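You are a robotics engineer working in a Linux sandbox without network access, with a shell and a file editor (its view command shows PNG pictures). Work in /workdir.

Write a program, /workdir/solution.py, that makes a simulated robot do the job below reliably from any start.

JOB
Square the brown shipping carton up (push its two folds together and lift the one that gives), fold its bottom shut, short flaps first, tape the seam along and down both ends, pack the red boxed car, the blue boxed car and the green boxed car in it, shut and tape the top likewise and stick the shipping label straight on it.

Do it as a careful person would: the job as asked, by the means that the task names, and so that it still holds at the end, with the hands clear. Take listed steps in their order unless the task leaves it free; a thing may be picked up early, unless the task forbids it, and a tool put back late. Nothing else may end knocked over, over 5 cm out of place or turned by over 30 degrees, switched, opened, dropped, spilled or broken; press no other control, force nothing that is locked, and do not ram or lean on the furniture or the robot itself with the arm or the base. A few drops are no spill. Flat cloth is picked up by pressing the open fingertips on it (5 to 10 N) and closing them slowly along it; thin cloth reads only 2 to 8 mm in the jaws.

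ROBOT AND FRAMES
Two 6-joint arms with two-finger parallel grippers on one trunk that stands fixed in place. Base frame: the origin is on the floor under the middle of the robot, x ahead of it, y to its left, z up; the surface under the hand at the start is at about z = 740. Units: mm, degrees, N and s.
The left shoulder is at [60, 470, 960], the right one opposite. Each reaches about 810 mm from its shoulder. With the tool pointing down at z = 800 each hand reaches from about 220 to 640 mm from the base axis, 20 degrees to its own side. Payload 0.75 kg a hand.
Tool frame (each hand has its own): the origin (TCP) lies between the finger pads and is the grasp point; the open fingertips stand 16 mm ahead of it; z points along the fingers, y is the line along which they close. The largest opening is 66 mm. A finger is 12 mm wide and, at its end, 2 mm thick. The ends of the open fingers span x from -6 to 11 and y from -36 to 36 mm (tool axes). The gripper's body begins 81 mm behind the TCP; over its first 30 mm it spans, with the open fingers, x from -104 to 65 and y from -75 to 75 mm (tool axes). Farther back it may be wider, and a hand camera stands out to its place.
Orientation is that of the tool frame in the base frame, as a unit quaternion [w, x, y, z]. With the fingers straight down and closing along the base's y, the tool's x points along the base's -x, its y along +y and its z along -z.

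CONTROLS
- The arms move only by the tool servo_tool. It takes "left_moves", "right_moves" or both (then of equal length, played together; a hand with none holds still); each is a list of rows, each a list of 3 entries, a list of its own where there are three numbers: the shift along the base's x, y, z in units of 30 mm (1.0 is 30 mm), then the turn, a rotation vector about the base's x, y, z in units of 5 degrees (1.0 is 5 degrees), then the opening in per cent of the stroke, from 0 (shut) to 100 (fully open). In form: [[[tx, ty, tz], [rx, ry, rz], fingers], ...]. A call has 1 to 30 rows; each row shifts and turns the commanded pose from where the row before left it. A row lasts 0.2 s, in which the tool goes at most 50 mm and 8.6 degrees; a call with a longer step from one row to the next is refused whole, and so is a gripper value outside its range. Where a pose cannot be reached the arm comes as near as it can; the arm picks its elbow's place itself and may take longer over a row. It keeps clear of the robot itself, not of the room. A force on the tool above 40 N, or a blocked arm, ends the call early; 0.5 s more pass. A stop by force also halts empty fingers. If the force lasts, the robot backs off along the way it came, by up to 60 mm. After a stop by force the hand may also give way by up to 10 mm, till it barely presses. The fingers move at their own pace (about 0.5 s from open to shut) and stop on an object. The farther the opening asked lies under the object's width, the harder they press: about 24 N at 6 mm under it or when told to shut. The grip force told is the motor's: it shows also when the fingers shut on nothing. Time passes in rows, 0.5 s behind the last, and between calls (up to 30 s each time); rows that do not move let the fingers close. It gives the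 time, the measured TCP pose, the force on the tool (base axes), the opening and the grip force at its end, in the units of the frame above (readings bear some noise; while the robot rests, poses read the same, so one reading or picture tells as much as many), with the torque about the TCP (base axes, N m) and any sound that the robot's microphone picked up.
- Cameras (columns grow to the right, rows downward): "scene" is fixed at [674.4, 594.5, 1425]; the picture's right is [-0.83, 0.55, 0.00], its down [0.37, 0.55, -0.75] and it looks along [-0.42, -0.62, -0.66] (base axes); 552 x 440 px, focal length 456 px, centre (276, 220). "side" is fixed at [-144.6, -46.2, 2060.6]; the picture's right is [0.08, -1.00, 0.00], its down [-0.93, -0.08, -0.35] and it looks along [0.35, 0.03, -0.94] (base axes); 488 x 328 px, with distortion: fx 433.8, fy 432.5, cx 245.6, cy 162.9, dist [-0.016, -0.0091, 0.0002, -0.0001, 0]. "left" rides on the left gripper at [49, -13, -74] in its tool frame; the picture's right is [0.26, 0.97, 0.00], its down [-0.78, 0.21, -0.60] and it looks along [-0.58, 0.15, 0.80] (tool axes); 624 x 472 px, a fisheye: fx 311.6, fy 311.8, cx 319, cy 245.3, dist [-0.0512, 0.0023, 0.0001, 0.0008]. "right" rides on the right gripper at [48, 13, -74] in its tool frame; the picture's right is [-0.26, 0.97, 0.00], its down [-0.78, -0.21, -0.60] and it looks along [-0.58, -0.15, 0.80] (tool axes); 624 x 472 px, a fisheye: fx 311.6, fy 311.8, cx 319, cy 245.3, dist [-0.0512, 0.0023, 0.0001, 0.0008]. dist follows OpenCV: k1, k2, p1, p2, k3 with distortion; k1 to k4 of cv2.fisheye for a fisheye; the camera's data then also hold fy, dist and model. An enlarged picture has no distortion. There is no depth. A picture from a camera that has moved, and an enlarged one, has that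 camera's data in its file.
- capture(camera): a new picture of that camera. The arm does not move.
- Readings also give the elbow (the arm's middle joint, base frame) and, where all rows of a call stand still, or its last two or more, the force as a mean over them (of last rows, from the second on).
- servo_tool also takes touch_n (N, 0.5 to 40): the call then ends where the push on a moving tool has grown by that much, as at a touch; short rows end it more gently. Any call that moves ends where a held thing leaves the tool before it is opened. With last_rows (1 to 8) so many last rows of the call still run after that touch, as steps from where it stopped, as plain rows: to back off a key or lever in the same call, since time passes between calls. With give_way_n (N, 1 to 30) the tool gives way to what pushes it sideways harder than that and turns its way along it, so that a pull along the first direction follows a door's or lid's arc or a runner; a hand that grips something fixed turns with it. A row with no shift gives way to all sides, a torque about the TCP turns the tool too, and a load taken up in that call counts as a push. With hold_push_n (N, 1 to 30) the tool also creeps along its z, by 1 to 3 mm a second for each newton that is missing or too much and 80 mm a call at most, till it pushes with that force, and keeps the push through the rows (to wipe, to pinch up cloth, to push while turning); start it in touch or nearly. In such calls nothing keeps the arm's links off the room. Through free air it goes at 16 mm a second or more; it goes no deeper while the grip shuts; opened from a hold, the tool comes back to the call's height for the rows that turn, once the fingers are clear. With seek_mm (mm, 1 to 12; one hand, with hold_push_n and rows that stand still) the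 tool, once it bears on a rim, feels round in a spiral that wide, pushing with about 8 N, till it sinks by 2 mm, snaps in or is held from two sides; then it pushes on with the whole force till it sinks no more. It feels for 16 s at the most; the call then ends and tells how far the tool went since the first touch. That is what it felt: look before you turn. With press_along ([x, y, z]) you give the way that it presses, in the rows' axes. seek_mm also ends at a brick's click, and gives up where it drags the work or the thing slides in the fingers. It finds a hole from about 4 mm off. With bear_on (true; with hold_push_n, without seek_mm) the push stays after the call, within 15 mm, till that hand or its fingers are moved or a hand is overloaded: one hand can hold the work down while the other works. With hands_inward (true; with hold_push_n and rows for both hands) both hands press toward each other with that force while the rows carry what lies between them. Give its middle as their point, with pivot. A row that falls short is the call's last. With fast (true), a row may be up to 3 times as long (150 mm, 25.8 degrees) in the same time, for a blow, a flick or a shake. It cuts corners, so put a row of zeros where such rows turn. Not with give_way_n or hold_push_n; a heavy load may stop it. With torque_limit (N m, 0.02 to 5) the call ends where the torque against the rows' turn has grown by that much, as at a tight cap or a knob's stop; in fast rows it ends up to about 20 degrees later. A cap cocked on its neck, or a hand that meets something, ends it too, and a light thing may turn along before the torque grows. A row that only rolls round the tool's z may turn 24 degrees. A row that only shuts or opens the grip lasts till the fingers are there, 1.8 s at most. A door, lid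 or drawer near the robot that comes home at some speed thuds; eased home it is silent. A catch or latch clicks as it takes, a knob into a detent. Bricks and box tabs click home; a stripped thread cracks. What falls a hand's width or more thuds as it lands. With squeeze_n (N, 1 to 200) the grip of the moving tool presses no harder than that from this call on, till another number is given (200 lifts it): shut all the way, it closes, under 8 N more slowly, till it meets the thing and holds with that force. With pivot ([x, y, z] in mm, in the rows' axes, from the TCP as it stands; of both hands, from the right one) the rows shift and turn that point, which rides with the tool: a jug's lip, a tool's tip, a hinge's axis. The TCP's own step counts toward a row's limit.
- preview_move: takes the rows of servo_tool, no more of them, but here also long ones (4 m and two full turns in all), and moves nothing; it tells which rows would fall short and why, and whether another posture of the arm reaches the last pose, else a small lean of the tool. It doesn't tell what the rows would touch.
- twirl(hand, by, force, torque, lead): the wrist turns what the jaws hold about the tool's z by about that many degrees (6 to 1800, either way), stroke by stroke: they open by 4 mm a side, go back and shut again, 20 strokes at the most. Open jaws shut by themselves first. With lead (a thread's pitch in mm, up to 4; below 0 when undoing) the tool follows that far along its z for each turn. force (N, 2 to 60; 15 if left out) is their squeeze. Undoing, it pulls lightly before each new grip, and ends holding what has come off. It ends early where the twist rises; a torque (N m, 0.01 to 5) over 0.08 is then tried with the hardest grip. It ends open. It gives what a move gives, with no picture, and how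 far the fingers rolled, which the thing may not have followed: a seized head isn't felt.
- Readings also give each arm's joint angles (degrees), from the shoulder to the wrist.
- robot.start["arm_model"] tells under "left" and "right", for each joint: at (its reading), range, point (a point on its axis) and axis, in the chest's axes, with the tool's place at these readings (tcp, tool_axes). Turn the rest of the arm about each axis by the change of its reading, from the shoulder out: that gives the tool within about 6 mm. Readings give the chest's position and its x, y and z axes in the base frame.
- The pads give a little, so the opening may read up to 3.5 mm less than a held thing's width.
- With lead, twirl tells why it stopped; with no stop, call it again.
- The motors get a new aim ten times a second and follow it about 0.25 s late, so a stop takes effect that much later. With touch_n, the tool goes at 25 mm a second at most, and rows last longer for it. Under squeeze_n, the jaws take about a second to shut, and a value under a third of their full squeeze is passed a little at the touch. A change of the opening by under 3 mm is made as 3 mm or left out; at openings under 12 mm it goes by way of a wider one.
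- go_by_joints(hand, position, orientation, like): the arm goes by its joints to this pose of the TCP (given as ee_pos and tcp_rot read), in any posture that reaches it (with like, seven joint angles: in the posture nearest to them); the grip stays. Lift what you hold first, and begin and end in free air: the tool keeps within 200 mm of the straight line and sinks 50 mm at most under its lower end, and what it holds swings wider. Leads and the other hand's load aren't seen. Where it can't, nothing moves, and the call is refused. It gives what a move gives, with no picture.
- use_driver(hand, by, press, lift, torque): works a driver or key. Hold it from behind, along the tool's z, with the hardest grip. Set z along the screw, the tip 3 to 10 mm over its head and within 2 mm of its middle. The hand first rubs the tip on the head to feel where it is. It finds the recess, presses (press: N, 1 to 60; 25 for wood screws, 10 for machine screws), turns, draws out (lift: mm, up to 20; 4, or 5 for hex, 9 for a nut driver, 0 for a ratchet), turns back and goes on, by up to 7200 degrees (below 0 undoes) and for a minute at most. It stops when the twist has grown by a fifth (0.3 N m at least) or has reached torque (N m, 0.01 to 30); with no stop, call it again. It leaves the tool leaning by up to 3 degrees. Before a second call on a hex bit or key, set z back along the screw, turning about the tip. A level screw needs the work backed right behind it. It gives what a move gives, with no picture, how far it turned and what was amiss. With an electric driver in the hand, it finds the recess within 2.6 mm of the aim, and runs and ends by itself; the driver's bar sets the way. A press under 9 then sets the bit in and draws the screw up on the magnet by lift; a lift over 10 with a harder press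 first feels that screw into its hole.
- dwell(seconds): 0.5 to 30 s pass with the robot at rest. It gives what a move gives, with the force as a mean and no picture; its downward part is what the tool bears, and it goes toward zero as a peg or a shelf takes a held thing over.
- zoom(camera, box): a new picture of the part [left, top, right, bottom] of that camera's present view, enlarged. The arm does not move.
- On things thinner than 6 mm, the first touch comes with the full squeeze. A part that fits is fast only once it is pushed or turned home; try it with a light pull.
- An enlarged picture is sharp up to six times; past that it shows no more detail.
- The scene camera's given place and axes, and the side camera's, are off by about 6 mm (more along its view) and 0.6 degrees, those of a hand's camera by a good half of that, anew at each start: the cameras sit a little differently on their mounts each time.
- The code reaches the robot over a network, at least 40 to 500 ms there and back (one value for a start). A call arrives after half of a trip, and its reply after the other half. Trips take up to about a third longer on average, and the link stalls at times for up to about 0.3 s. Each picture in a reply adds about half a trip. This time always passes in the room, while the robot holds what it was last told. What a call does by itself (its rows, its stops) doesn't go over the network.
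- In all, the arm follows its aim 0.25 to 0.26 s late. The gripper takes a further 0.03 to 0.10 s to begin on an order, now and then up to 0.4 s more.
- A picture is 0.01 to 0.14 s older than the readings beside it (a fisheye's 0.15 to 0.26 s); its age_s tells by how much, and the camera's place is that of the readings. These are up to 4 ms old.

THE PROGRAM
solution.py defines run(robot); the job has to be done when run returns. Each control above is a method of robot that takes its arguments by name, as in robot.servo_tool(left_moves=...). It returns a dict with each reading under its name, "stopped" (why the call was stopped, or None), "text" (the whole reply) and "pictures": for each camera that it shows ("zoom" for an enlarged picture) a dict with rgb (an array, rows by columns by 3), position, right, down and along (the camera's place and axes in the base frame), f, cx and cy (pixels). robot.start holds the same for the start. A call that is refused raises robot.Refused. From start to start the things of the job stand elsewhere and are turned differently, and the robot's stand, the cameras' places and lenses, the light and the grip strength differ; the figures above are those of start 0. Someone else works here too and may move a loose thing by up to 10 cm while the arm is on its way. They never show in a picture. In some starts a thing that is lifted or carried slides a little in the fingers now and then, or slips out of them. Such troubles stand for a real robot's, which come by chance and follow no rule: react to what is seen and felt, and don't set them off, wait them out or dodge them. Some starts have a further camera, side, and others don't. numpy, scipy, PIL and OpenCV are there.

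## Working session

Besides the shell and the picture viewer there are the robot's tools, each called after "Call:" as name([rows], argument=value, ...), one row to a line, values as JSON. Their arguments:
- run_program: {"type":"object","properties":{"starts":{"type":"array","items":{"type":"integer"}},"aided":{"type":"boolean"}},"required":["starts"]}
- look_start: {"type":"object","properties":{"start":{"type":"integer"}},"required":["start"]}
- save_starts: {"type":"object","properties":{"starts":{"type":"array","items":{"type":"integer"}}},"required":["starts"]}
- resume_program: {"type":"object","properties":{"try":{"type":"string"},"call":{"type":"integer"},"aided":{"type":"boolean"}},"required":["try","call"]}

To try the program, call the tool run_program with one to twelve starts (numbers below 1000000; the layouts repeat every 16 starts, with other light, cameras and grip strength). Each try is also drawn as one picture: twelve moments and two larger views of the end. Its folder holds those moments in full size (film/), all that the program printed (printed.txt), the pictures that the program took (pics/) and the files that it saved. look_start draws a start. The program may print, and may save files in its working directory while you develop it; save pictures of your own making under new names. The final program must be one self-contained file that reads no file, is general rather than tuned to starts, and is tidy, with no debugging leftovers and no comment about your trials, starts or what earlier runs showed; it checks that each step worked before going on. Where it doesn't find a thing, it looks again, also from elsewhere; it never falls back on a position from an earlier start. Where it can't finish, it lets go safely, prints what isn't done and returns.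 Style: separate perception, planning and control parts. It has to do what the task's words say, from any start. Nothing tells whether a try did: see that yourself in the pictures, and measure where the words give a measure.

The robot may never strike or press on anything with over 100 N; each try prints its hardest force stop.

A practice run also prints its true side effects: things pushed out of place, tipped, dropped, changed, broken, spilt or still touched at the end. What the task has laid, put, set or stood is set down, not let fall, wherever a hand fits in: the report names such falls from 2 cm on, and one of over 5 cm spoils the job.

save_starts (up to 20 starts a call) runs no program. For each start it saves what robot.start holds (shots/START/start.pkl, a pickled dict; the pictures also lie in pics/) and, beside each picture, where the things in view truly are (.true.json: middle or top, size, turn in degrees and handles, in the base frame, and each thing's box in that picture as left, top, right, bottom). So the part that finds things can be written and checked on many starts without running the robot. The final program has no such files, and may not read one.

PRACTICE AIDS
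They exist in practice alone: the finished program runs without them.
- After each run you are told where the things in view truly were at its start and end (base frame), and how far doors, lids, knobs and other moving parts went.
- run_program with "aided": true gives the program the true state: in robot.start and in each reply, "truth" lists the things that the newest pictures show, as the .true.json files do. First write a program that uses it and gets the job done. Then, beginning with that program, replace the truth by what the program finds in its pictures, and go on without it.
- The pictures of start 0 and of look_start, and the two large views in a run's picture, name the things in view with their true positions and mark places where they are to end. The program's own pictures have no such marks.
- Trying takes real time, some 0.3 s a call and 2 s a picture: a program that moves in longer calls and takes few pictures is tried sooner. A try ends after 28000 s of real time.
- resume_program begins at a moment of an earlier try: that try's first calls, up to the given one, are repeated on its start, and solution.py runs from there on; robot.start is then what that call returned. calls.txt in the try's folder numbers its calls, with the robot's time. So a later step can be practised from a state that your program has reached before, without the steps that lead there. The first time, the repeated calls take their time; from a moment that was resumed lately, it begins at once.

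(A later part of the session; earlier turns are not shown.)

Call:
run_program(starts=[2000,2001,2002,2003,2004,2005], aided=false)

```text
start 2000: the program ran to its end; ended at 1666 s after 863 calls; force stops 0; side effects: none; picture: runs/140_start2000/film.png
truly, at the start (base frame, mm): brown shipping carton middle [297.0, 29.0, 742.0], turned -61.0 degrees; red boxed car middle [226.0, 232.0, 761.0], turned 85.0 degrees; brown shipping carton inside top [256.0, 6.0, 816.0], turned -61.0 degrees; blue boxed car middle [338.0, 291.0, 761.0], turned -85.0 degrees; green boxed car middle [529.0, 259.0, 761.0], turned 63.0 degrees; shipping label middle [430.0, -291.0, 815.0], turned -77.0 degrees; brown shipping carton left wall middle [283.0, 53.0, 748.0], turned to 2.0 degrees (shut 90.0, open 0.0); brown shipping carton back wall middle [367.0, -98.0, 751.0], turned to 178.0 degrees (shut 90.0, open 0.0); brown shipping carton left bottom flap middle [208.0, 12.0, 748.0], turned to 0.0 degrees (shut 90.0, open 0.0); brown shipping carton back bottom flap middle [288.0, -141.0, 751.0], turned to 0.0 degrees (shut 90.0, open 0.0); brown shipping carton front bottom flap middle [218.0, -14.0, 742.0], turned to 0.0 degrees (shut 90.0, open 0.0); brown shipping carton left top flap middle [359.0, 95.0, 748.0], turned to 0.0 degrees (shut 90.0, open 0.0); brown shipping carton back top flap middle [446.0, -54.0, 751.0], turned to 0.0 degrees (shut 90.0, open 0.0); brown shipping carton front top flap middle [376.0, 73.0, 742.0], turned to 0.0 degrees (shut 90.0, open 0.0); spot lamp middle [435.0, 689.0, 747.0], turned -84.0 degrees; label feeder middle [456.0, -285.0, 777.0], turned -77.0 degrees
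truly, at the end (base frame, mm): brown shipping carton middle [320.0, -109.0, 795.0], turned 146.0 degrees; red boxed car middle [416.0, -84.0, 769.0], turned 51.0 degrees; brown shipping carton inside top [361.0, -48.0, 748.0], turned 146.0 degrees; blue boxed car middle [301.0, -14.0, 769.0], turned -121.0 degrees; green boxed car middle [356.0, -53.0, 765.0], turned 57.0 degrees; shipping label middle [343.0, -72.0, 850.0], turned 57.0 degrees; red tape gun middle [287.0, -402.0, 769.0], turned -95.0 degrees; label feeder middle [456.0, -285.0, 777.0], turned -77.0 degrees; guide pillar middle [255.0, -645.0, 775.0], turned -90.0 degrees; cavity insert middle [335.0, -650.0, 753.0], turned 86.0 degrees; cavity insert middle [410.0, -650.0, 753.0], turned -87.0 degrees; guide pillar middle [255.0, -705.0, 775.0], turned -90.0 degrees; brown shipping carton front top flap middle [340.0, -79.0, 848.0], turned to 90.2 degrees (shut 90.0, open 0.0); spot lamp middle [435.0, 689.0, 747.0], turned -84.0 degrees; cavity insert middle [335.0, -725.0, 753.0], turned -90.0 degrees; brown shipping carton left top flap middle [415.0, -84.0, 844.0], turned to 89.9 degrees (shut 90.0, open 0.0)
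truly, parts that move: brown shipping carton left wall turns from 90 (shut) to 0 (open) degrees: 2 at the start, 2 to 135 on the way, 89.9 at the end; brown shipping carton back wall turns from 90 (shut) to 0 (open) degrees: 178 at the start, 45 to 178 on the way, 90.1 at the end; brown shipping carton left bottom flap turns from 90 (shut) to 0 (open) degrees: 0 at the start, -11.6 to 134.9 on the way, 89.7 at the end; brown shipping carton back bottom flap turns from 90 (shut) to 0 (open) degrees: 0 at the start, -1 to 90.3 on the way, 90 at the end; brown shipping carton front bottom flap turns from 90 (shut) to 0 (open) degrees: 0 at the start, 0 to 90.3 on the way, 90 at the end; brown shipping carton left top flap turns from 90 (shut) to 0 (open) degrees: 0 at the start, 0 to 133.6 on the way, 89.9 at the end; brown shipping carton back top flap turns from 90 (shut) to 0 (open) degrees: 0 at the start, -46.4 to 90.4 on the way, 90.2 at the end; brown shipping carton front top flap turns from 90 (shut) to 0 (open) degrees: 0 at the start, -43.6 to 90.3 on the way, 90.2 at the end
The carton is packed, taped and labelled.

start 2001: the program ran to its end; ended at 1601 s after 729 calls; force stops 0; side effects: none; picture: runs/140_start2001/film.png
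truly, at the start (base frame, mm): brown shipping carton middle [495.0, 66.0, 742.0], turned -103.0 degrees; red boxed car middle [405.0, 366.0, 761.0], turned -53.0 degrees; brown shipping carton inside top [449.0, 76.0, 816.0], turned -103.0 degrees; blue boxed car middle [659.0, 246.0, 761.0], turned -18.0 degrees; green boxed car middle [543.0, 374.0, 761.0], turned -80.0 degrees; shipping label middle [643.0, -376.0, 815.0], turned -59.0 degrees; brown shipping carton back bottom flap middle [375.0, -56.0, 751.0], turned to 0.0 degrees (shut 90.0, open 0.0); brown shipping carton right bottom flap middle [373.0, -84.0, 744.0], turned to -0.0 degrees (shut 90.0, open 0.0); brown shipping carton back wall middle [463.0, -76.0, 751.0], turned to 178.0 degrees (shut 90.0, open 0.0); brown shipping carton right wall middle [457.0, -103.0, 744.0], turned to 2.0 degrees (shut 90.0, open 0.0); brown shipping carton front bottom flap middle [407.0, 86.0, 742.0], turned to 0.0 degrees (shut 90.0, open 0.0); brown shipping carton left bottom flap middle [417.0, 112.0, 748.0], turned to 0.0 degrees (shut 90.0, open 0.0); brown shipping carton left wall middle [501.0, 93.0, 748.0], turned to 2.0 degrees (shut 90.0, open 0.0); brown shipping carton back top flap middle [551.0, -95.0, 751.0], turned to 0.0 degrees (shut 90.0, open 0.0); brown shipping carton right top flap middle [541.0, -121.0, 744.0], turned to -0.0 degrees (shut 90.0, open 0.0); brown shipping carton front top flap middle [583.0, 46.0, 742.0], turned to 0.0 degrees (shut 90.0, open 0.0)
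truly, at the end (base frame, mm): brown shipping carton middle [350.0, -112.0, 795.0], turned 153.0 degrees; red boxed car middle [440.0, -75.0, 769.0], turned -118.0 degrees; brown shipping carton inside top [383.0, -45.0, 748.0], turned 153.0 degrees; blue boxed car middle [323.0, -11.0, 769.0], turned -112.0 degrees; green boxed car middle [382.0, -47.0, 765.0], turned -118.0 degrees; shipping label middle [367.0, -75.0, 850.0], turned 65.0 degrees; red tape gun middle [403.0, -348.0, 769.0], turned -70.0 degrees; guide pillar middle [405.0, -595.0, 775.0], turned -90.0 degrees; guide pillar middle [405.0, -655.0, 775.0], turned -90.0 degrees; cavity insert middle [485.0, -600.0, 753.0], turned 86.0 degrees; brown shipping carton front top flap middle [366.0, -79.0, 848.0], turned to 90.1 degrees (shut 90.0, open 0.0); cavity insert middle [485.0, -675.0, 753.0], turned -90.0 degrees; cavity insert middle [560.0, -600.0, 753.0], turned -87.0 degrees; brown shipping carton left top flap middle [441.0, -74.0, 844.0], turned to 89.8 degrees (shut 90.0, open 0.0); clamp bar middle [380.0, -755.0, 746.0], turned -3.0 degrees
truly, parts that move: brown shipping carton back bottom flap turns from 90 (shut) to 0 (open) degrees: 0 at the start, -1 to 90.3 on the way, 90 at the end; brown shipping carton right bottom flap turns from 90 (shut) to 0 (open) degrees: -0 at the start, -12.4 to 134.4 on the way, 89.7 at the end; brown shipping carton back wall turns from 90 (shut) to 0 (open) degrees: 178 at the start, 45 to 178 on the way, 90 at the end; brown shipping carton right wall turns from 90 (shut) to 0 (open) degrees: 2 at the start, 2 to 135 on the way, 90 at the end; brown shipping carton front bottom flap turns from 90 (shut) to 0 (open) degrees: 0 at the start, -0.5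 to 90.3 on the way, 90 at the end; brown shipping carton left bottom flap turns from 90 (shut) to 0 (open) degrees: 0 at the start, -11.4 to 134.4 on the way, 89.7 at the end; brown shipping carton left wall turns from 90 (shut) to 0 (open) degrees: 2 at the start, 2 to 135 on the way, 90 at the end; brown shipping carton back top flap turns from 90 (shut) to 0 (open) degrees: 0 at the start, -46.5 to 90.4 on the way, 90.1 at the end
The carton is packed, taped and labelled.

start 2002: the program ran to its end; ended at 1639 s after 748 calls; force stops 0; side effects: none; picture: runs/140_start2002/film.png
truly, at the start (base frame, mm): brown shipping carton middle [384.0, 182.0, 742.0], turned -58.0 degrees; red boxed car middle [266.0, 432.0, 761.0], turned 66.0 degrees; brown shipping carton inside top [344.0, 157.0, 816.0], turned -58.0 degrees; blue boxed car middle [566.0, 397.0, 761.0], turned 73.0 degrees; green boxed car middle [435.0, 401.0, 761.0], turned 145.0 degrees; shipping label middle [587.0, -175.0, 815.0], turned -87.0 degrees; brown shipping carton back bottom flap middle [383.0, 11.0, 751.0], turned to 0.0 degrees (shut 90.0, open 0.0); brown shipping carton front bottom flap middle [308.0, 135.0, 742.0], turned to 0.0 degrees (shut 90.0, open 0.0); brown shipping carton left bottom flap middle [296.0, 160.0, 748.0], turned to 0.0 degrees (shut 90.0, open 0.0); brown shipping carton back wall middle [460.0, 58.0, 751.0], turned to 178.0 degrees (shut 90.0, open 0.0); brown shipping carton left wall middle [370.0, 205.0, 748.0], turned to 2.0 degrees (shut 90.0, open 0.0); red tape gun middle [339.0, -209.0, 769.0], turned -68.0 degrees; brown shipping carton left top flap middle [443.0, 250.0, 748.0], turned to 0.0 degrees (shut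 90.0, open 0.0); brown shipping carton back top flap middle [537.0, 105.0, 751.0], turned to 0.0 degrees (shut 90.0, open 0.0); brown shipping carton front top flap middle [461.0, 229.0, 742.0], turned to 0.0 degrees (shut 90.0, open 0.0)
truly, at the end (base frame, mm): brown shipping carton middle [291.0, 21.0, 795.0], turned 124.0 degrees; red boxed car middle [391.0, 10.0, 769.0], turned 27.0 degrees; brown shipping carton inside top [352.0, 63.0, 748.0], turned 124.0 degrees; blue boxed car middle [313.0, 120.0, 769.0], turned -142.0 degrees; green boxed car middle [351.0, 63.0, 765.0], turned 33.0 degrees; shipping label middle [324.0, 49.0, 850.0], turned 33.0 degrees; guide pillar middle [305.0, -495.0, 775.0], turned -90.0 degrees; guide pillar middle [305.0, -555.0, 775.0], turned -90.0 degrees; cavity insert middle [385.0, -500.0, 753.0], turned 86.0 degrees; red tape gun middle [335.0, -224.0, 769.0], turned -67.0 degrees; cavity insert middle [385.0, -575.0, 753.0], turned -90.0 degrees; cavity insert middle [460.0, -500.0, 753.0], turned -87.0 degrees; cavity insert middle [460.0, -575.0, 753.0], turned 94.0 degrees; clamp bar middle [280.0, -655.0, 746.0], turned -3.0 degrees; brown shipping carton right top flap middle [316.0, 117.0, 844.0], turned to 89.8 degrees (shut 90.0, open 0.0); brown shipping carton right wall middle [296.0, 147.0, 795.0], turned to 90.0 degrees (shut 90.0, open 0.0)
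truly, parts that move: brown shipping carton back bottom flap turns from 90 (shut) to 0 (open) degrees: 0 at the start, -2 to 90.3 on the way, 90 at the end; brown shipping carton front bottom flap turns from 90 (shut) to 0 (open) degrees: 0 at the start, 0 to 90.3 on the way, 90 at the end; brown shipping carton left bottom flap turns from 90 (shut) to 0 (open) degrees: 0 at the start, -11.8 to 134.5 on the way, 89.7 at the end; brown shipping carton back wall turns from 90 (shut) to 0 (open) degrees: 178 at the start, 45 to 178 on the way, 90 at the end; brown shipping carton left wall turns from 90 (shut) to 0 (open) degrees: 2 at the start, 2 to 135 on the way, 90 at the end; brown shipping carton left top flap turns from 90 (shut) to 0 (open) degrees: 0 at the start, -0.1 to 134.6 on the way, 89.8 at the end; brown shipping carton back top flap turns from 90 (shut) to 0 (open) degrees: 0 at the start, -45.6 to 90.3 on the way, 90.1 at the end; brown shipping carton front top flap turns from 90 (shut) to 0 (open) degrees: 0 at the start, -43.5 to 90.3 on the way, 90.2 at the end
The carton is packed, taped and labelled.

start 2003: the program ran to its end; ended at 1817 s after 727 calls; force stops 0; side effects: none; picture: runs/140_start2003/film.png
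truly, at the start (base frame, mm): red boxed car middle [436.0, 219.0, 761.0], turned -98.0 degrees; brown shipping carton inside top [392.0, 33.0, 816.0], turned -105.0 degrees; blue boxed car middle [334.0, 365.0, 761.0], turned 173.0 degrees; green boxed car middle [546.0, 235.0, 761.0], turned -79.0 degrees; shipping label middle [597.0, -407.0, 815.0], turned -60.0 degrees; brown shipping carton left bottom flap middle [362.0, 70.0, 748.0], turned to 0.0 degrees (shut 90.0, open 0.0); brown shipping carton front bottom flap middle [351.0, 45.0, 742.0], turned to 0.0 degrees (shut 90.0, open 0.0); brown shipping carton left wall middle [445.0, 48.0, 748.0], turned to 2.0 degrees (shut 90.0, open 0.0); brown shipping carton back bottom flap middle [312.0, -95.0, 751.0], turned to 0.0 degrees (shut 90.0, open 0.0); brown shipping carton right bottom flap middle [309.0, -122.0, 744.0], turned to -0.0 degrees (shut 90.0, open 0.0); brown shipping carton left top flap middle [528.0, 25.0, 748.0], turned to 0.0 degrees (shut 90.0, open 0.0); brown shipping carton back wall middle [399.0, -119.0, 751.0], turned to 178.0 degrees (shut 90.0, open 0.0); brown shipping carton right wall middle [392.0, -146.0, 744.0], turned to 2.0 degrees (shut 90.0, open 0.0); brown shipping carton front top flap middle [525.0, -3.0, 742.0], turned to 0.0 degrees (shut 90.0, open 0.0); brown shipping carton back top flap middle [486.0, -143.0, 751.0], turned to 0.0 degrees (shut 90.0, open 0.0); brown shipping carton right top flap middle [475.0, -168.0, 744.0], turned to -0.0 degrees (shut 90.0, open 0.0)
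truly, at the end (base frame, mm): brown shipping carton middle [333.0, -108.0, 795.0], turned 151.0 degrees; red boxed car middle [426.0, -77.0, 769.0], turned -126.0 degrees; brown shipping carton inside top [369.0, -43.0, 748.0], turned 151.0 degrees; blue boxed car middle [308.0, -9.0, 769.0], turned 61.0 degrees; green boxed car middle [370.0, -43.0, 765.0], turned -120.0 degrees; shipping label middle [355.0, -72.0, 850.0], turned 64.0 degrees; red tape gun middle [399.0, -396.0, 769.0], turned -74.0 degrees; guide pillar middle [355.0, -645.0, 775.0], turned -90.0 degrees; guide pillar middle [355.0, -705.0, 775.0], turned -90.0 degrees; cavity insert middle [435.0, -650.0, 753.0], turned 86.0 degrees; brown shipping carton front top flap middle [351.0, -76.0, 848.0], turned to 90.1 degrees (shut 90.0, open 0.0); cavity insert middle [510.0, -650.0, 753.0], turned -87.0 degrees; label feeder middle [621.0, -394.0, 777.0], turned -59.0 degrees; brown shipping carton left top flap middle [426.0, -75.0, 844.0], turned to 89.8 degrees (shut 90.0, open 0.0); cavity insert middle [435.0, -725.0, 753.0], turned -90.0 degrees; brown shipping carton left wall middle [458.0, -93.0, 795.0], turned to 90.0 degrees (shut 90.0, open 0.0)
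truly, parts that move: brown shipping carton left bottom flap turns from 90 (shut) to 0 (open) degrees: 0 at the start, -11.3 to 133.6 on the way, 89.7 at the end; brown shipping carton front bottom flap turns from 90 (shut) to 0 (open) degrees: 0 at the start, 0 to 90.3 on the way, 90 at the end; brown shipping carton left wall turns from 90 (shut) to 0 (open) degrees: 2 at the start, 2 to 135 on the way, 90 at the end; brown shipping carton back bottom flap turns from 90 (shut) to 0 (open) degrees: 0 at the start, -2.2 to 90.3 on the way, 90 at the end; brown shipping carton right bottom flap turns from 90 (shut) to 0 (open) degrees: -0 at the start, -11.7 to 134.1 on the way, 89.7 at the end; brown shipping carton left top flap turns from 90 (shut) to 0 (open) degrees: 0 at the start, 0 to 133.5 on the way, 89.8 at the end; brown shipping carton back wall turns from 90 (shut) to 0 (open) degrees: 178 at the start, 45 to 178 on the way, 90 at the end; brown shipping carton right wall turns from 90 (shut) to 0 (open) degrees: 2 at the start, 2 to 135 on the way, 90 at the end
The carton is packed, taped and labelled.

start 2004: the program ran to its end; ended at 1547 s after 725 calls; force stops 0; side effects: none; picture: runs/140_start2004/film.png
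truly, at the start (base frame, mm): brown shipping carton middle [396.0, 104.0, 742.0], turned -105.0 degrees; red boxed car middle [308.0, 383.0, 761.0], turned -74.0 degrees; brown shipping carton inside top [351.0, 116.0, 816.0], turned -105.0 degrees; blue boxed car middle [395.0, 399.0, 761.0], turned -92.0 degrees; green boxed car middle [531.0, 328.0, 761.0], turned -60.0 degrees; shipping label middle [585.0, -281.0, 815.0], turned -66.0 degrees; brown shipping carton back wall middle [358.0, -36.0, 751.0], turned to 178.0 degrees (shut 90.0, open 0.0); brown shipping carton right wall middle [351.0, -63.0, 744.0], turned to 2.0 degrees (shut 90.0, open 0.0); brown shipping carton back bottom flap middle [271.0, -12.0, 751.0], turned to 0.0 degrees (shut 90.0, open 0.0); brown shipping carton back top flap middle [445.0, -60.0, 751.0], turned to 0.0 degrees (shut 90.0, open 0.0); brown shipping carton right bottom flap middle [268.0, -40.0, 744.0], turned to -0.0 degrees (shut 90.0, open 0.0); brown shipping carton right top flap middle [434.0, -86.0, 744.0], turned to -0.0 degrees (shut 90.0, open 0.0); brown shipping carton left wall middle [404.0, 130.0, 748.0], turned to 2.0 degrees (shut 90.0, open 0.0); brown shipping carton front bottom flap middle [309.0, 127.0, 742.0], turned to 0.0 degrees (shut 90.0, open 0.0); brown shipping carton front top flap middle [483.0, 80.0, 742.0], turned to 0.0 degrees (shut 90.0, open 0.0); brown shipping carton left bottom flap middle [321.0, 153.0, 748.0], turned to 0.0 degrees (shut 90.0, open 0.0)
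truly, at the end (base frame, mm): brown shipping carton middle [339.0, -114.0, 795.0], turned 151.0 degrees; red boxed car middle [435.0, -82.0, 769.0], turned 58.0 degrees; brown shipping carton inside top [375.0, -49.0, 748.0], turned 151.0 degrees; blue boxed car middle [316.0, -19.0, 769.0], turned -114.0 degrees; green boxed car middle [375.0, -50.0, 765.0], turned -119.0 degrees; shipping label middle [360.0, -77.0, 850.0], turned 61.0 degrees; guide pillar middle [355.0, -545.0, 775.0], turned -90.0 degrees; red tape gun middle [403.0, -310.0, 769.0], turned -62.0 degrees; guide pillar middle [355.0, -605.0, 775.0], turned -90.0 degrees; cavity insert middle [435.0, -550.0, 753.0], turned 86.0 degrees; cavity insert middle [435.0, -625.0, 753.0], turned -90.0 degrees; cavity insert middle [510.0, -550.0, 753.0], turned -87.0 degrees; clamp bar middle [330.0, -705.0, 746.0], turned -3.0 degrees; brown shipping carton front top flap middle [357.0, -82.0, 848.0], turned to 90.2 degrees (shut 90.0, open 0.0); cavity insert middle [510.0, -625.0, 753.0], turned 94.0 degrees; brown shipping carton left top flap middle [432.0, -81.0, 844.0], turned to 89.9 degrees (shut 90.0, open 0.0)
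truly, parts that move: brown shipping carton back wall turns from 90 (shut) to 0 (open) degrees: 178 at the start, 45 to 178 on the way, 90.1 at the end; brown shipping carton right wall turns from 90 (shut) to 0 (open) degrees: 2 at the start, 2 to 135 on the way, 89.9 at the end; brown shipping carton back bottom flap turns from 90 (shut) to 0 (open) degrees: 0 at the start, -1.2 to 90.3 on the way, 90 at the end; brown shipping carton back top flap turns from 90 (shut) to 0 (open) degrees: 0 at the start, -46.1 to 90.3 on the way, 90.2 at the end; brown shipping carton right bottom flap turns from 90 (shut) to 0 (open) degrees: -0 at the start, -11.9 to 133.8 on the way, 89.7 at the end; brown shipping carton right top flap turns from 90 (shut) to 0 (open) degrees: -0 at the start, -0 to 135.2 on the way, 89.9 at the end; brown shipping carton left wall turns from 90 (shut) to 0 (open) degrees: 2 at the start, 2 to 135 on the way, 89.9 at the end; brown shipping carton front bottom flap turns from 90 (shut) to 0 (open) degrees: 0 at the start, 0 to 90.3 on the way, 90 at the end
The carton is packed, taped and labelled.

start 2005: the program ran to its end; ended at 1563 s after 706 calls; force stops 0; side effects: none; picture: runs/140_start2005/film.png
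truly, at the start (base frame, mm): brown shipping carton middle [408.0, -8.0, 742.0], turned -106.0 degrees; red boxed car middle [303.0, 210.0, 761.0], turned 111.0 degrees; brown shipping carton inside top [363.0, 5.0, 816.0], turned -106.0 degrees; blue boxed car middle [410.0, 213.0, 761.0], turned -78.0 degrees; green boxed car middle [550.0, 185.0, 761.0], turned -19.0 degrees; shipping label middle [558.0, -328.0, 815.0], turned -95.0 degrees; brown shipping carton back bottom flap middle [281.0, -122.0, 751.0], turned to 0.0 degrees (shut 90.0, open 0.0); brown shipping carton back wall middle [368.0, -147.0, 751.0], turned to 178.0 degrees (shut 90.0, open 0.0); brown shipping carton right bottom flap middle [277.0, -150.0, 744.0], turned to -0.0 degrees (shut 90.0, open 0.0); brown shipping carton right wall middle [360.0, -174.0, 744.0], turned to 2.0 degrees (shut 90.0, open 0.0); brown shipping carton front bottom flap middle [322.0, 17.0, 742.0], turned to 0.0 degrees (shut 90.0, open 0.0); brown shipping carton left bottom flap middle [333.0, 42.0, 748.0], turned to 0.0 degrees (shut 90.0, open 0.0); brown shipping carton left wall middle [416.0, 18.0, 748.0], turned to 2.0 degrees (shut 90.0, open 0.0); brown shipping carton back top flap middle [454.0, -172.0, 751.0], turned to 0.0 degrees (shut 90.0, open 0.0); brown shipping carton right top flap middle [443.0, -198.0, 744.0], turned to -0.0 degrees (shut 90.0, open 0.0); brown shipping carton front top flap middle [495.0, -33.0, 742.0], turned to 0.0 degrees (shut 90.0, open 0.0)
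truly, at the end (base frame, mm): brown shipping carton middle [334.0, -115.0, 795.0], turned 150.0 degrees; red boxed car middle [313.0, -13.0, 769.0], turned -124.0 degrees; brown shipping carton inside top [371.0, -50.0, 748.0], turned 150.0 degrees; blue boxed car middle [430.0, -80.0, 769.0], turned 63.0 degrees; green boxed car middle [369.0, -50.0, 765.0], turned 60.0 degrees; shipping label middle [355.0, -76.0, 850.0], turned 62.0 degrees; red tape gun middle [392.0, -445.0, 769.0], turned -79.0 degrees; guide pillar middle [355.0, -695.0, 775.0], turned -90.0 degrees; brown shipping carton front top flap middle [353.0, -83.0, 848.0], turned to 90.1 degrees (shut 90.0, open 0.0); label feeder middle [584.0, -330.0, 777.0], turned -95.0 degrees; brown shipping carton left top flap middle [428.0, -82.0, 844.0], turned to 89.8 degrees (shut 90.0, open 0.0); cavity insert middle [435.0, -700.0, 753.0], turned 86.0 degrees; guide pillar middle [355.0, -755.0, 775.0], turned -90.0 degrees; brown shipping carton left wall middle [460.0, -100.0, 795.0], turned to 90.0 degrees (shut 90.0, open 0.0); cavity insert middle [510.0, -700.0, 753.0], turned -87.0 degrees
truly, parts that move: brown shipping carton back bottom flap turns from 90 (shut) to 0 (open) degrees: 0 at the start, -1.7 to 90.3 on the way, 90 at the end; brown shipping carton back wall turns from 90 (shut) to 0 (open) degrees: 178 at the start, 45 to 178 on the way, 90 at the end; brown shipping carton right bottom flap turns from 90 (shut) to 0 (open) degrees: -0 at the start, -10.2 to 134.9 on the way, 89.7 at the end; brown shipping carton right wall turns from 90 (shut) to 0 (open) degrees: 2 at the start, 2 to 135 on the way, 90 at the end; brown shipping carton front bottom flap turns from 90 (shut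) to 0 (open) degrees: 0 at the start, 0 to 90.3 on the way, 90 at the end; brown shipping carton left bottom flap turns from 90 (shut) to 0 (open) degrees: 0 at the start, -12.1 to 133.5 on the way, 89.7 at the end; brown shipping carton left wall turns from 90 (shut) to 0 (open) degrees: 2 at the start, 2 to 135 on the way, 90 at the end; brown shipping carton back top flap turns from 90 (shut) to 0 (open) degrees: 0 at the start, -44.6 to 90.4 on the way, 90.1 at the end
The carton is packed, taped and labelled.
```

```bash
cd /workdir && md5sum solution.py && wc -l solution.py && ls runs | tail -10 && ls runs/140_start2000 && ls runs/140_start2000/film
```

```text
455f7e27bf56be05a05e4fb9c585527c  solution.py
2963 solution.py
139_start121
139_start122
139_start123
139_start124
140_start2000
140_start2001
140_start2002
140_start2003
140_start2004
140_start2005
calls.txt
film
film.png
pics
printed.txt
solution.py
00_0s.png
01_56s.png
02_96s.png
03_161s.png
04_258s.png
05_386s.png
06_597s.png
07_778s.png
08_969s.png
09_1208s.png
10_1415s.png
11_1666s.png
```

View /workdir/runs/140_start2000/film.png

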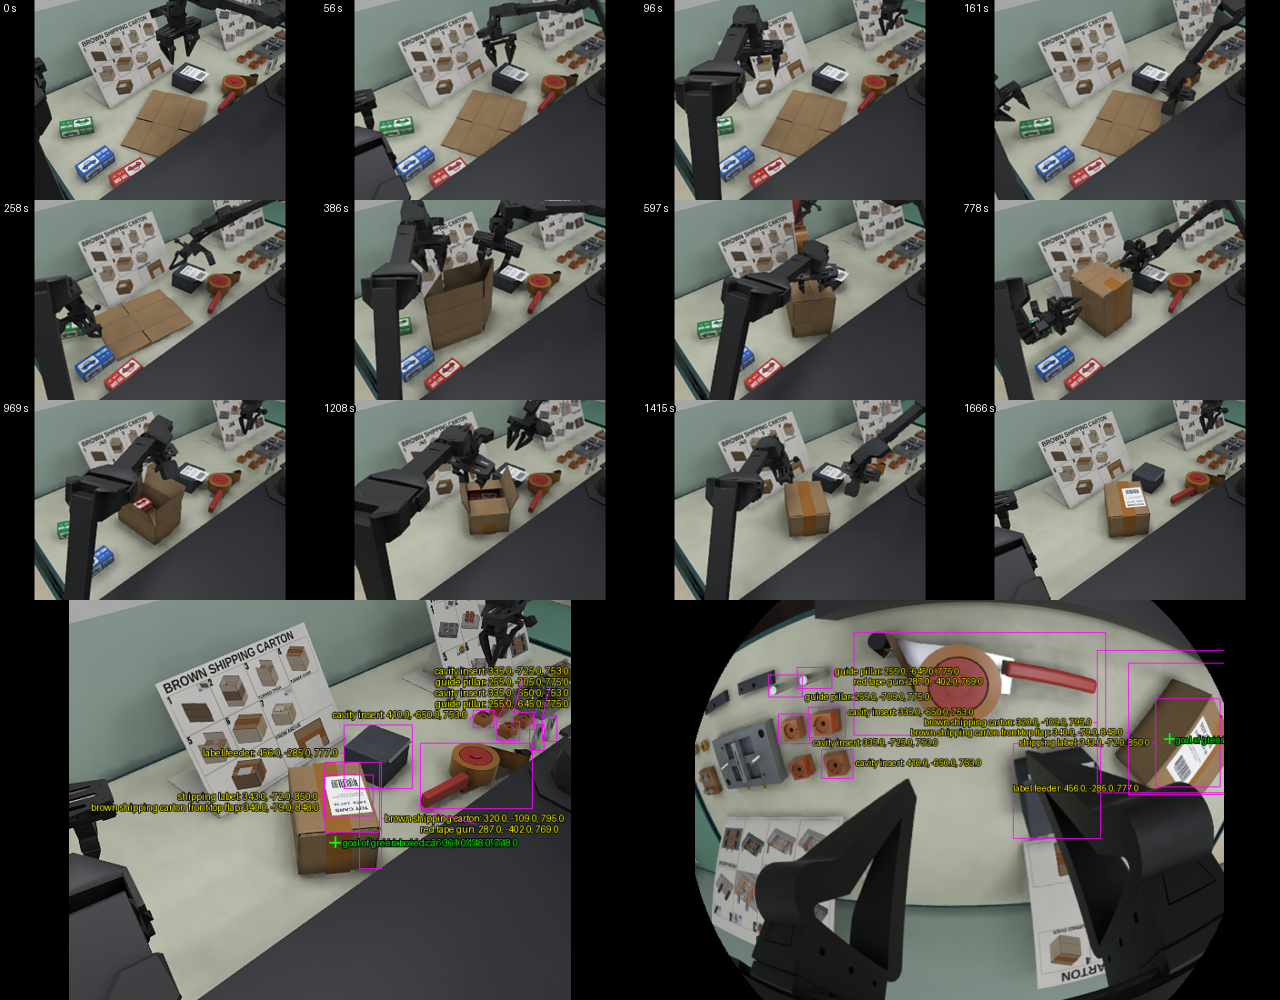

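```bash
cd /workdir && for s in 2000 2001 2002 2003 2004 2005; do echo == $s; cat runs/140_start$s/printed.txt | head -20; wc -l runs/140_start$s/calls.txt; ls runs/140_start$s/pics | wc -l; done; tail -5 runs/140_start2000/calls.txt | cut -c1-250
```

```text
== 2000
The carton is packed, taped and labelled.
863 runs/140_start2000/calls.txt
290
== 2001
The carton is packed, taped and labelled.
729 runs/140_start2001/calls.txt
258
== 2002
The carton is packed, taped and labelled.
748 runs/140_start2002/calls.txt
266
== 2003
The carton is packed, taped and labelled.
727 runs/140_start2003/calls.txt
262
== 2004
The carton is packed, taped and labelled.
725 runs/140_start2004/calls.txt
260
== 2005
The carton is packed, taped and labelled.
706 runs/140_start2005/calls.txt
260
859 1654.8 s servo_tool
860 1658.2 s servo_tool
861 1659.3 s servo_tool
862 1662.7 s servo_tool
863 1665.9 s servo_tool
```

```bash
cd /workdir && cat > fin.py <<'EOF'
import sys,glob
from PIL import Image, ImageDraw
run=sys.argv[1]
ds=sorted(glob.glob(f'runs/{run}_start*'))
W,H=420,335
im=Image.new('RGB',(W*3,H*((len(ds)+2)//3)))
for i,d in enumerate(ds):
    f=sorted(glob.glob(d+'/film/*.png'))[-1]
    a=Image.open(f).convert('RGB').resize((W,H),Image.LANCZOS)
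    ImageDraw.Draw(a).text((4,4),d.split('/')[-1],fill=(255,0,0))
    im.paste(a,(W*(i%3),H*(i//3)))
im.save('m.png')
EOF
python3 fin.py 140; ls runs/140_start2001/pics | tail -30; python3 -c "
from PIL import Image
print(Image.open('runs/140_start2000/film/11_1666s.png').size)"
```

```text
625_right.json
625_right.png
627_right.json
627_right.png
636_left.json
636_left.png
643_left.json
643_left.png
644_right.json
644_right.png
656_right.json
656_right.png
695_left.json
695_left.png
697_right.json
697_right.png
700_left.json
700_left.png
702_right.json
702_right.png
705_right.json
705_right.png
710_right.json
710_right.png
725_left.json
725_left.png
774_left.json
774_left.png
777_right.json
777_right.png
(640, 400)
```

View /workdir/m.png

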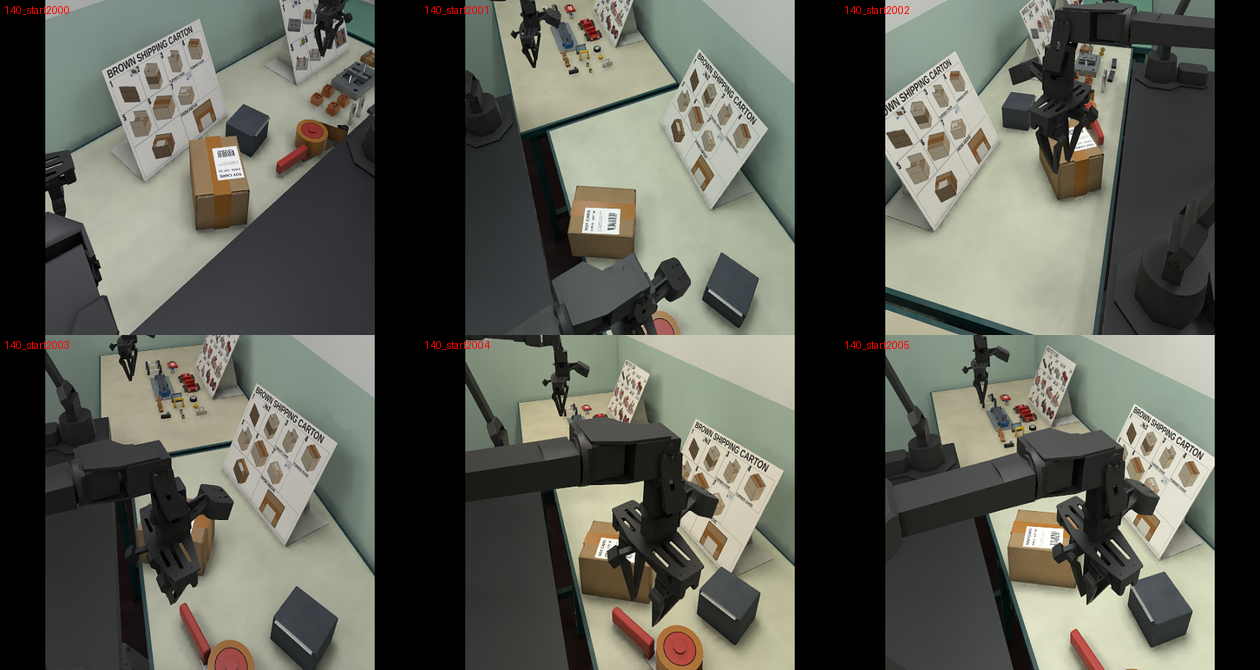

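```bash
cd /workdir && cat > fin2.py <<'EOF'
import sys,glob
from PIL import Image, ImageDraw
run=sys.argv[1]; idx=[int(a) for a in sys.argv[2].split(',')]
ds=sorted(glob.glob(f'runs/{run}_start*'))
if len(sys.argv)>3: ds=[d for d in ds if d.split('start')[-1] in sys.argv[3].split(',')]
W,H=260,197
im=Image.new('RGB',(W*len(idx),H*len(ds)))
for i,d in enumerate(ds):
    fs=sorted(glob.glob(d+'/pics/*.png'),key=lambda f:int(f.split('/')[-1].split('_')[0]))
    for j,k in enumerate(idx):
        a=Image.open(fs[k]).convert('RGB').resize((W,H),Image.LANCZOS)
        ImageDraw.Draw(a).text((4,4),d.split('start')[-1]+' '+fs[k].split('/')[-1],fill=(255,255,0))
        im.paste(a,(W*j,H*i))
im.save('m.png')
EOF
python3 fin2.py 140 -15,-14,-13,-12,-11,-10,-9,-8,-7,-2,-1 2001,2003; grep -n "def check_tape\|def tape_\|def inspect\|def seal\|def .*tape" solution.py
```

```text
784:def tape_patches(rim):
1428:def tape_stroke(far, near, push=0.0):
2108:    def taped(self):
2599:    def tape(self):
2652:    def run_tape(self, push, slope):
```

View /workdir/m.png

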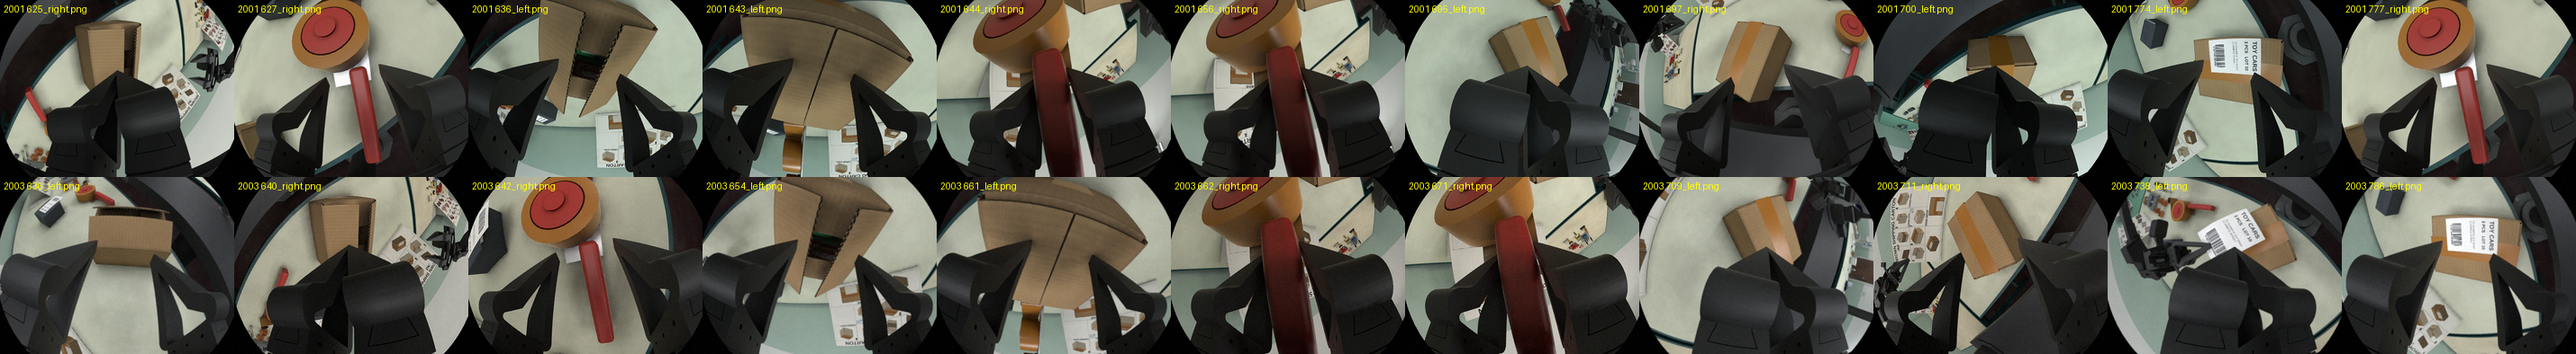

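```bash
cd /workdir && sed -n 780,800p solution.py && sed -n 2100,2135p solution.py && sed -n 2595,2740p solution.py
```

```text
                  for x in (-1.9, 1.9)]
    return [Part("card", sheared(np.concatenate(faces), skew))]


def tape_patches(rim):
    """Points that tape must cover, on the seam and on both ends, each with the direction that they face."""
    across = (-10, 0, 10)
    return [(rim.at(lattice(range(-95, 96, 10), across, [2])), rim.z),
            *[(rim.at(lattice([end * HALF_WALLS[0]], across, range(-30, -9, 4))), end * rim.x) for end in (-1, 1)]]


def best_shift(views, carton):
    """The carton, shifted by rough steps to where the pictures support it best."""
    shape = carton_shape(*carton[1:])
    rims = [carton.rim.shifted(by) for by in lattice(range(-100, 101, 50), range(-100, 101, 50), [0])]
    return carton._replace(rim=max(rims, key=lambda rim: support(views, shape, rim)))


def sighted_flat(views, tube):
    """The flat carton, placed finely by its edges; None unless two pictures show them."""
    rough = lowest_wall(tube)

    def carton_stayed(self, views):
        """Whether the carton stands where it did, by pictures from the hands that are about to touch it."""
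        rim, *build = self.carton
        burdens = np.concatenate([placed(arm.pose, arm.burden) for arm in self.rig.arms.values()])
        fit = fit_on_table([view.without(burdens) for view in views], carton_shape(*build), rim)
        return fit.agreement > SURE - 0.1 and within(fit.frame, rim, 14, 6)

    def taped(self):
        """Whether tape shows along the seam and down both ends."""
        for side, (points, outward) in zip(("left", "left", "right"), tape_patches(self.carton.rim)):
            middle = points.mean(0)
            if not facing_views(self.views, middle, outward):
                self.views += self.look_from(side, middle, 250, 45, toward=yaw_of(outward))
            if mean_vote(facing_views(self.views, middle, outward), "tape", points) < -0.1:
                return False
        return True

    def in_carton(self, name):
        """Whether a car's colour shows in the carton or, as glare may pale it, enough of the floor is covered."""
        rim = self.carton.rim
        views = self.look_from("left", rim.at(0, 0, -50), 300, 85)
        floor = rim.at(lattice(range(-95, 96, 5), range(-68, 69, 4), [FLOOR + CAR[2] - rim.p[2]]))
        cars = (1 - mean_vote(views, "card", floor)) / 2 / FLOOR_PER_CAR
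        return bool(views) and (mean_vote(views, CARS[name], floor) > -0.9 or cars > list(CARS).index(name) + 0.5)

    def label_lies(self, seat):
        """Whether the label is seen on its seat, and straight."""
        views = []
        for _ in range(2):
            views += self.look_from("left", seat.p, 250, 70, views)
            fit = fit_on_table(views, LABEL, seat)
            if fit.agreement > SURE - 0.1 and within(fit.frame, seat, 25, 8):
                return True
        return False

    def ease_at_gun(self, steps, boxes):
        """The room that the hand has among these blocks, as it takes or lays the gun."""
        return self.gun_room(boxes).best_posture(track(steps, "right"), self.rig.right.posture)[1]

    def tape(self):
        """Lay strips, each with a fresh grip, till one is both heard and seen to be whole."""
        for push, slope in ((10, 115), (12, 108), (12, 115)):
            self.attempt(self.take_gun)
            try:
                heard = self.run_tape(push, slope)
            except Trouble:
                heard = False
                self.rig.back_off("right", by=100)
                self.get_clear()
            self.attempt(self.lay_gun_down)
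            self.watch.see_carton()
            seen = min(self.watch.carton.flaps[1::2]) > 65 and self.watch.taped()
            if heard and seen:
                return
        if not (heard or seen):
            raise Trouble("the tape does not hold")

    def hold_gun(self, held):
        self.held = held
        self.rig.right.hold(placed(held, GUN_BALLS), (0.25, held.at(10, 10, 25)), held.at(ROLLER))

    def take_gun(self):
        self.reach_for("gun", GUN_GRIPS, GUN_OPENING)
        if self.gun_left_at and not within(self.watch.places["gun"], self.gun_left_at, 25, 15):
            self.gun_home = self.watch.places["gun"]
        self.gun_left_at = None
        if not 17 < self.rig.grip("right", 0) < 36:
            raise Trouble("the gun's handle is not between the fingers")
        self.hold_gun(HANGING_GUN)
        self.lift("gun")
        if not 17 < self.rig.right.opening < 27:
            self.set_down("gun", self.watch.places["gun"], GUN_OPENING)
            raise Trouble("the gun sits askew between the fingers")

    def best_slopes(self, rim, held, favoured=115):
        hand = np.concatenate([hand_balls("right", 22), placed(held, GUN_BALLS)])

        def rate(slopes):
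            poses = track(gun_steps(rim, held, sum(tape_stroke(*slopes), [])), "right")
            yield self.rig.best_posture("right", poses, ("carton", "gun"), hand)[1]
            least_bend = min(self.rig.right.errors.solutions(pose)[0][2] for pose in poses)
            yield least_bend - 32

        return choose(gun_slopes(favoured).items(), rate, 12)

    def best_stroke(self, rim, push, slope):
        return tape_stroke(*needed(self.best_slopes(rim, self.held, slope), "the seam is out of reach"), push)

    def see_gun_in_hand(self, *cameras):
        views = [self.rig.look(camera) for camera in cameras]
        self.hold_gun(self.watch.in_hand("right", GUN, self.held, PINCH, (3, 0, 4, 0, 6, 3), views) or self.held)

    def run_tape(self, push, slope):
        """Lay a strip up the far end, along the seam and down the near end; true if it is heard to run unbroken."""
        rig, watch, arm = self.rig, self.watch, self.rig.right
        self.at_carton(lambda carton: one_hand("left", [over_both_flaps(carton.rim, h) for h in (65, 3)]), {"left": 54})
        rim = watch.carton.rim
        rig.perform(one_hand("left", [over_both_flaps(rim, 3)], -19 * EZ, 30))
        watch.expect(with_flaps(watch.carton, True, 90))

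        def roll(part, left=None, raised=0.0):
            rig.sounds = ""
            rig.perform(gun_steps(rim.shifted(0, 0, raised), self.held, part, left), lag=38)
            return rig.sounds

        def roll_on_wall(onto, along, left):
            return roll(onto, left), roll(along, left, roller_sunk(arm.pose @ self.held, arm.lag(), rim))

        rig.begin(gun_steps(rim, self.held, sum(self.best_stroke(rim, push, slope), [])), {"right": 0}, pace=0.7)
        self.see_gun_in_hand(*SIDES)
        stroke = self.best_stroke(rim, push, slope)
        roll(stroke.before_far)
        rig.settle("right")
        far = roll_on_wall(stroke.onto_far, stroke.up_far, 3.5 * rim.x - 22 * EZ)
        between_walls = roll(stroke.off_far, -19 * EZ)
        if "rip" not in far[1]:
            raise Trouble("the tape does not catch")
        self.see_gun_in_hand("right")
        between_walls += roll(stroke.onto_top)

        rig.perform(one_hand("left", [over_both_flaps(rim, 53, -95)], np.zeros(3), 120))
        rig.begin(one_hand("left", [behind_the_gun(rim, 60).shifted(80 * rim.y), behind_the_gun(rim, 3)]), {"left": 0})
        between_walls += roll(stroke.along_top)
        rig.perform(one_hand("left", [behind_the_gun(rim, 30)], speed=100))
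        rig.settle("left")
        rig.perform(one_hand("left", [behind_the_gun(rim, 3)], -16 * EZ, 30))
        between_walls += roll(stroke.to_edge, -19 * EZ)
        near = roll_on_wall(stroke.onto_near, stroke.down_near, -3.5 * rim.x - 22 * EZ)
        pulled = "rip" in near[1] + roll(stroke.off_near, -19 * EZ)
        roll(stroke.tear_off, -19 * EZ)
        rig.perform(one_hand("left", [rig.left.aim.advanced(-60)], np.zeros(3), 120))
        return pulled and "snap" not in far[1] + between_walls + near[0]

    # ------------------------------------------------------------ turning over

    def turn_over(self):
        rig, watch = self.rig, self.watch
        rim = watch.carton.rim
        body = set_on_table(Pose(rim.p, rim.R @ rot_y(180)))
        watch.know(open_carton(body))

        def rate(way):
            (lying, *first), (upright, *second) = turning_over(body, *way)
            yield 8 + self.carton_room(watch.carton, lying @ BODY_TO_RIM, upright @ BODY_TO_RIM)
            yield from rig.ease(quarter_turn(body, lying, *first), THREE_POINTS)
            yield from rig.ease(quarter_turn(lying, upright, *second), THREE_POINTS)

        def roll(goal, *press):
            steps = self.at_carton(
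                lambda carton: quarter_turn(carton.rim @ BODY_TO_RIM.inv(), goal, *press), THREE_POINTS)
            watch.expect(open_carton(goal))
            rig.perform(steps)

        def spread():
            rig.perform(self.at_carton(lambda carton: spreading_steps(carton.rim), BOTH_HANDS, BACK_EDGE))
            watch.expect(with_flaps(watch.carton, True, -20))

        ways = [((station, sense), cost) for sense in (1, -1) for station, cost in TURNING_STATIONS]
        way = needed(choose(ways, rate), "there is no room for it")
        for goal, *press in turning_over(body, *way):
            self.achieve(partial(roll, goal, *press), lambda carton: carton.rim.z @ goal.z > 0.9, "it does not roll")
        watch.carton = facing(watch.carton, heading(-60))
        self.achieve(spread, lambda carton: max(carton.flaps[1::2]) < -8, "its flaps do not spread")
        rig.park("right")

    # ------------------------------------------------------------ packing

    def pack(self, name):
        for again in range(5):
            try:
                if again:
                    self.right_car(name)
                self.pack_car(name)
            except Trouble:
                self.attempt(self.let_go)
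            if self.watch.in_carton(name):
                return
        raise Trouble("it does not get into the carton")

    def hold_car(self, held):
        self.held = held
```

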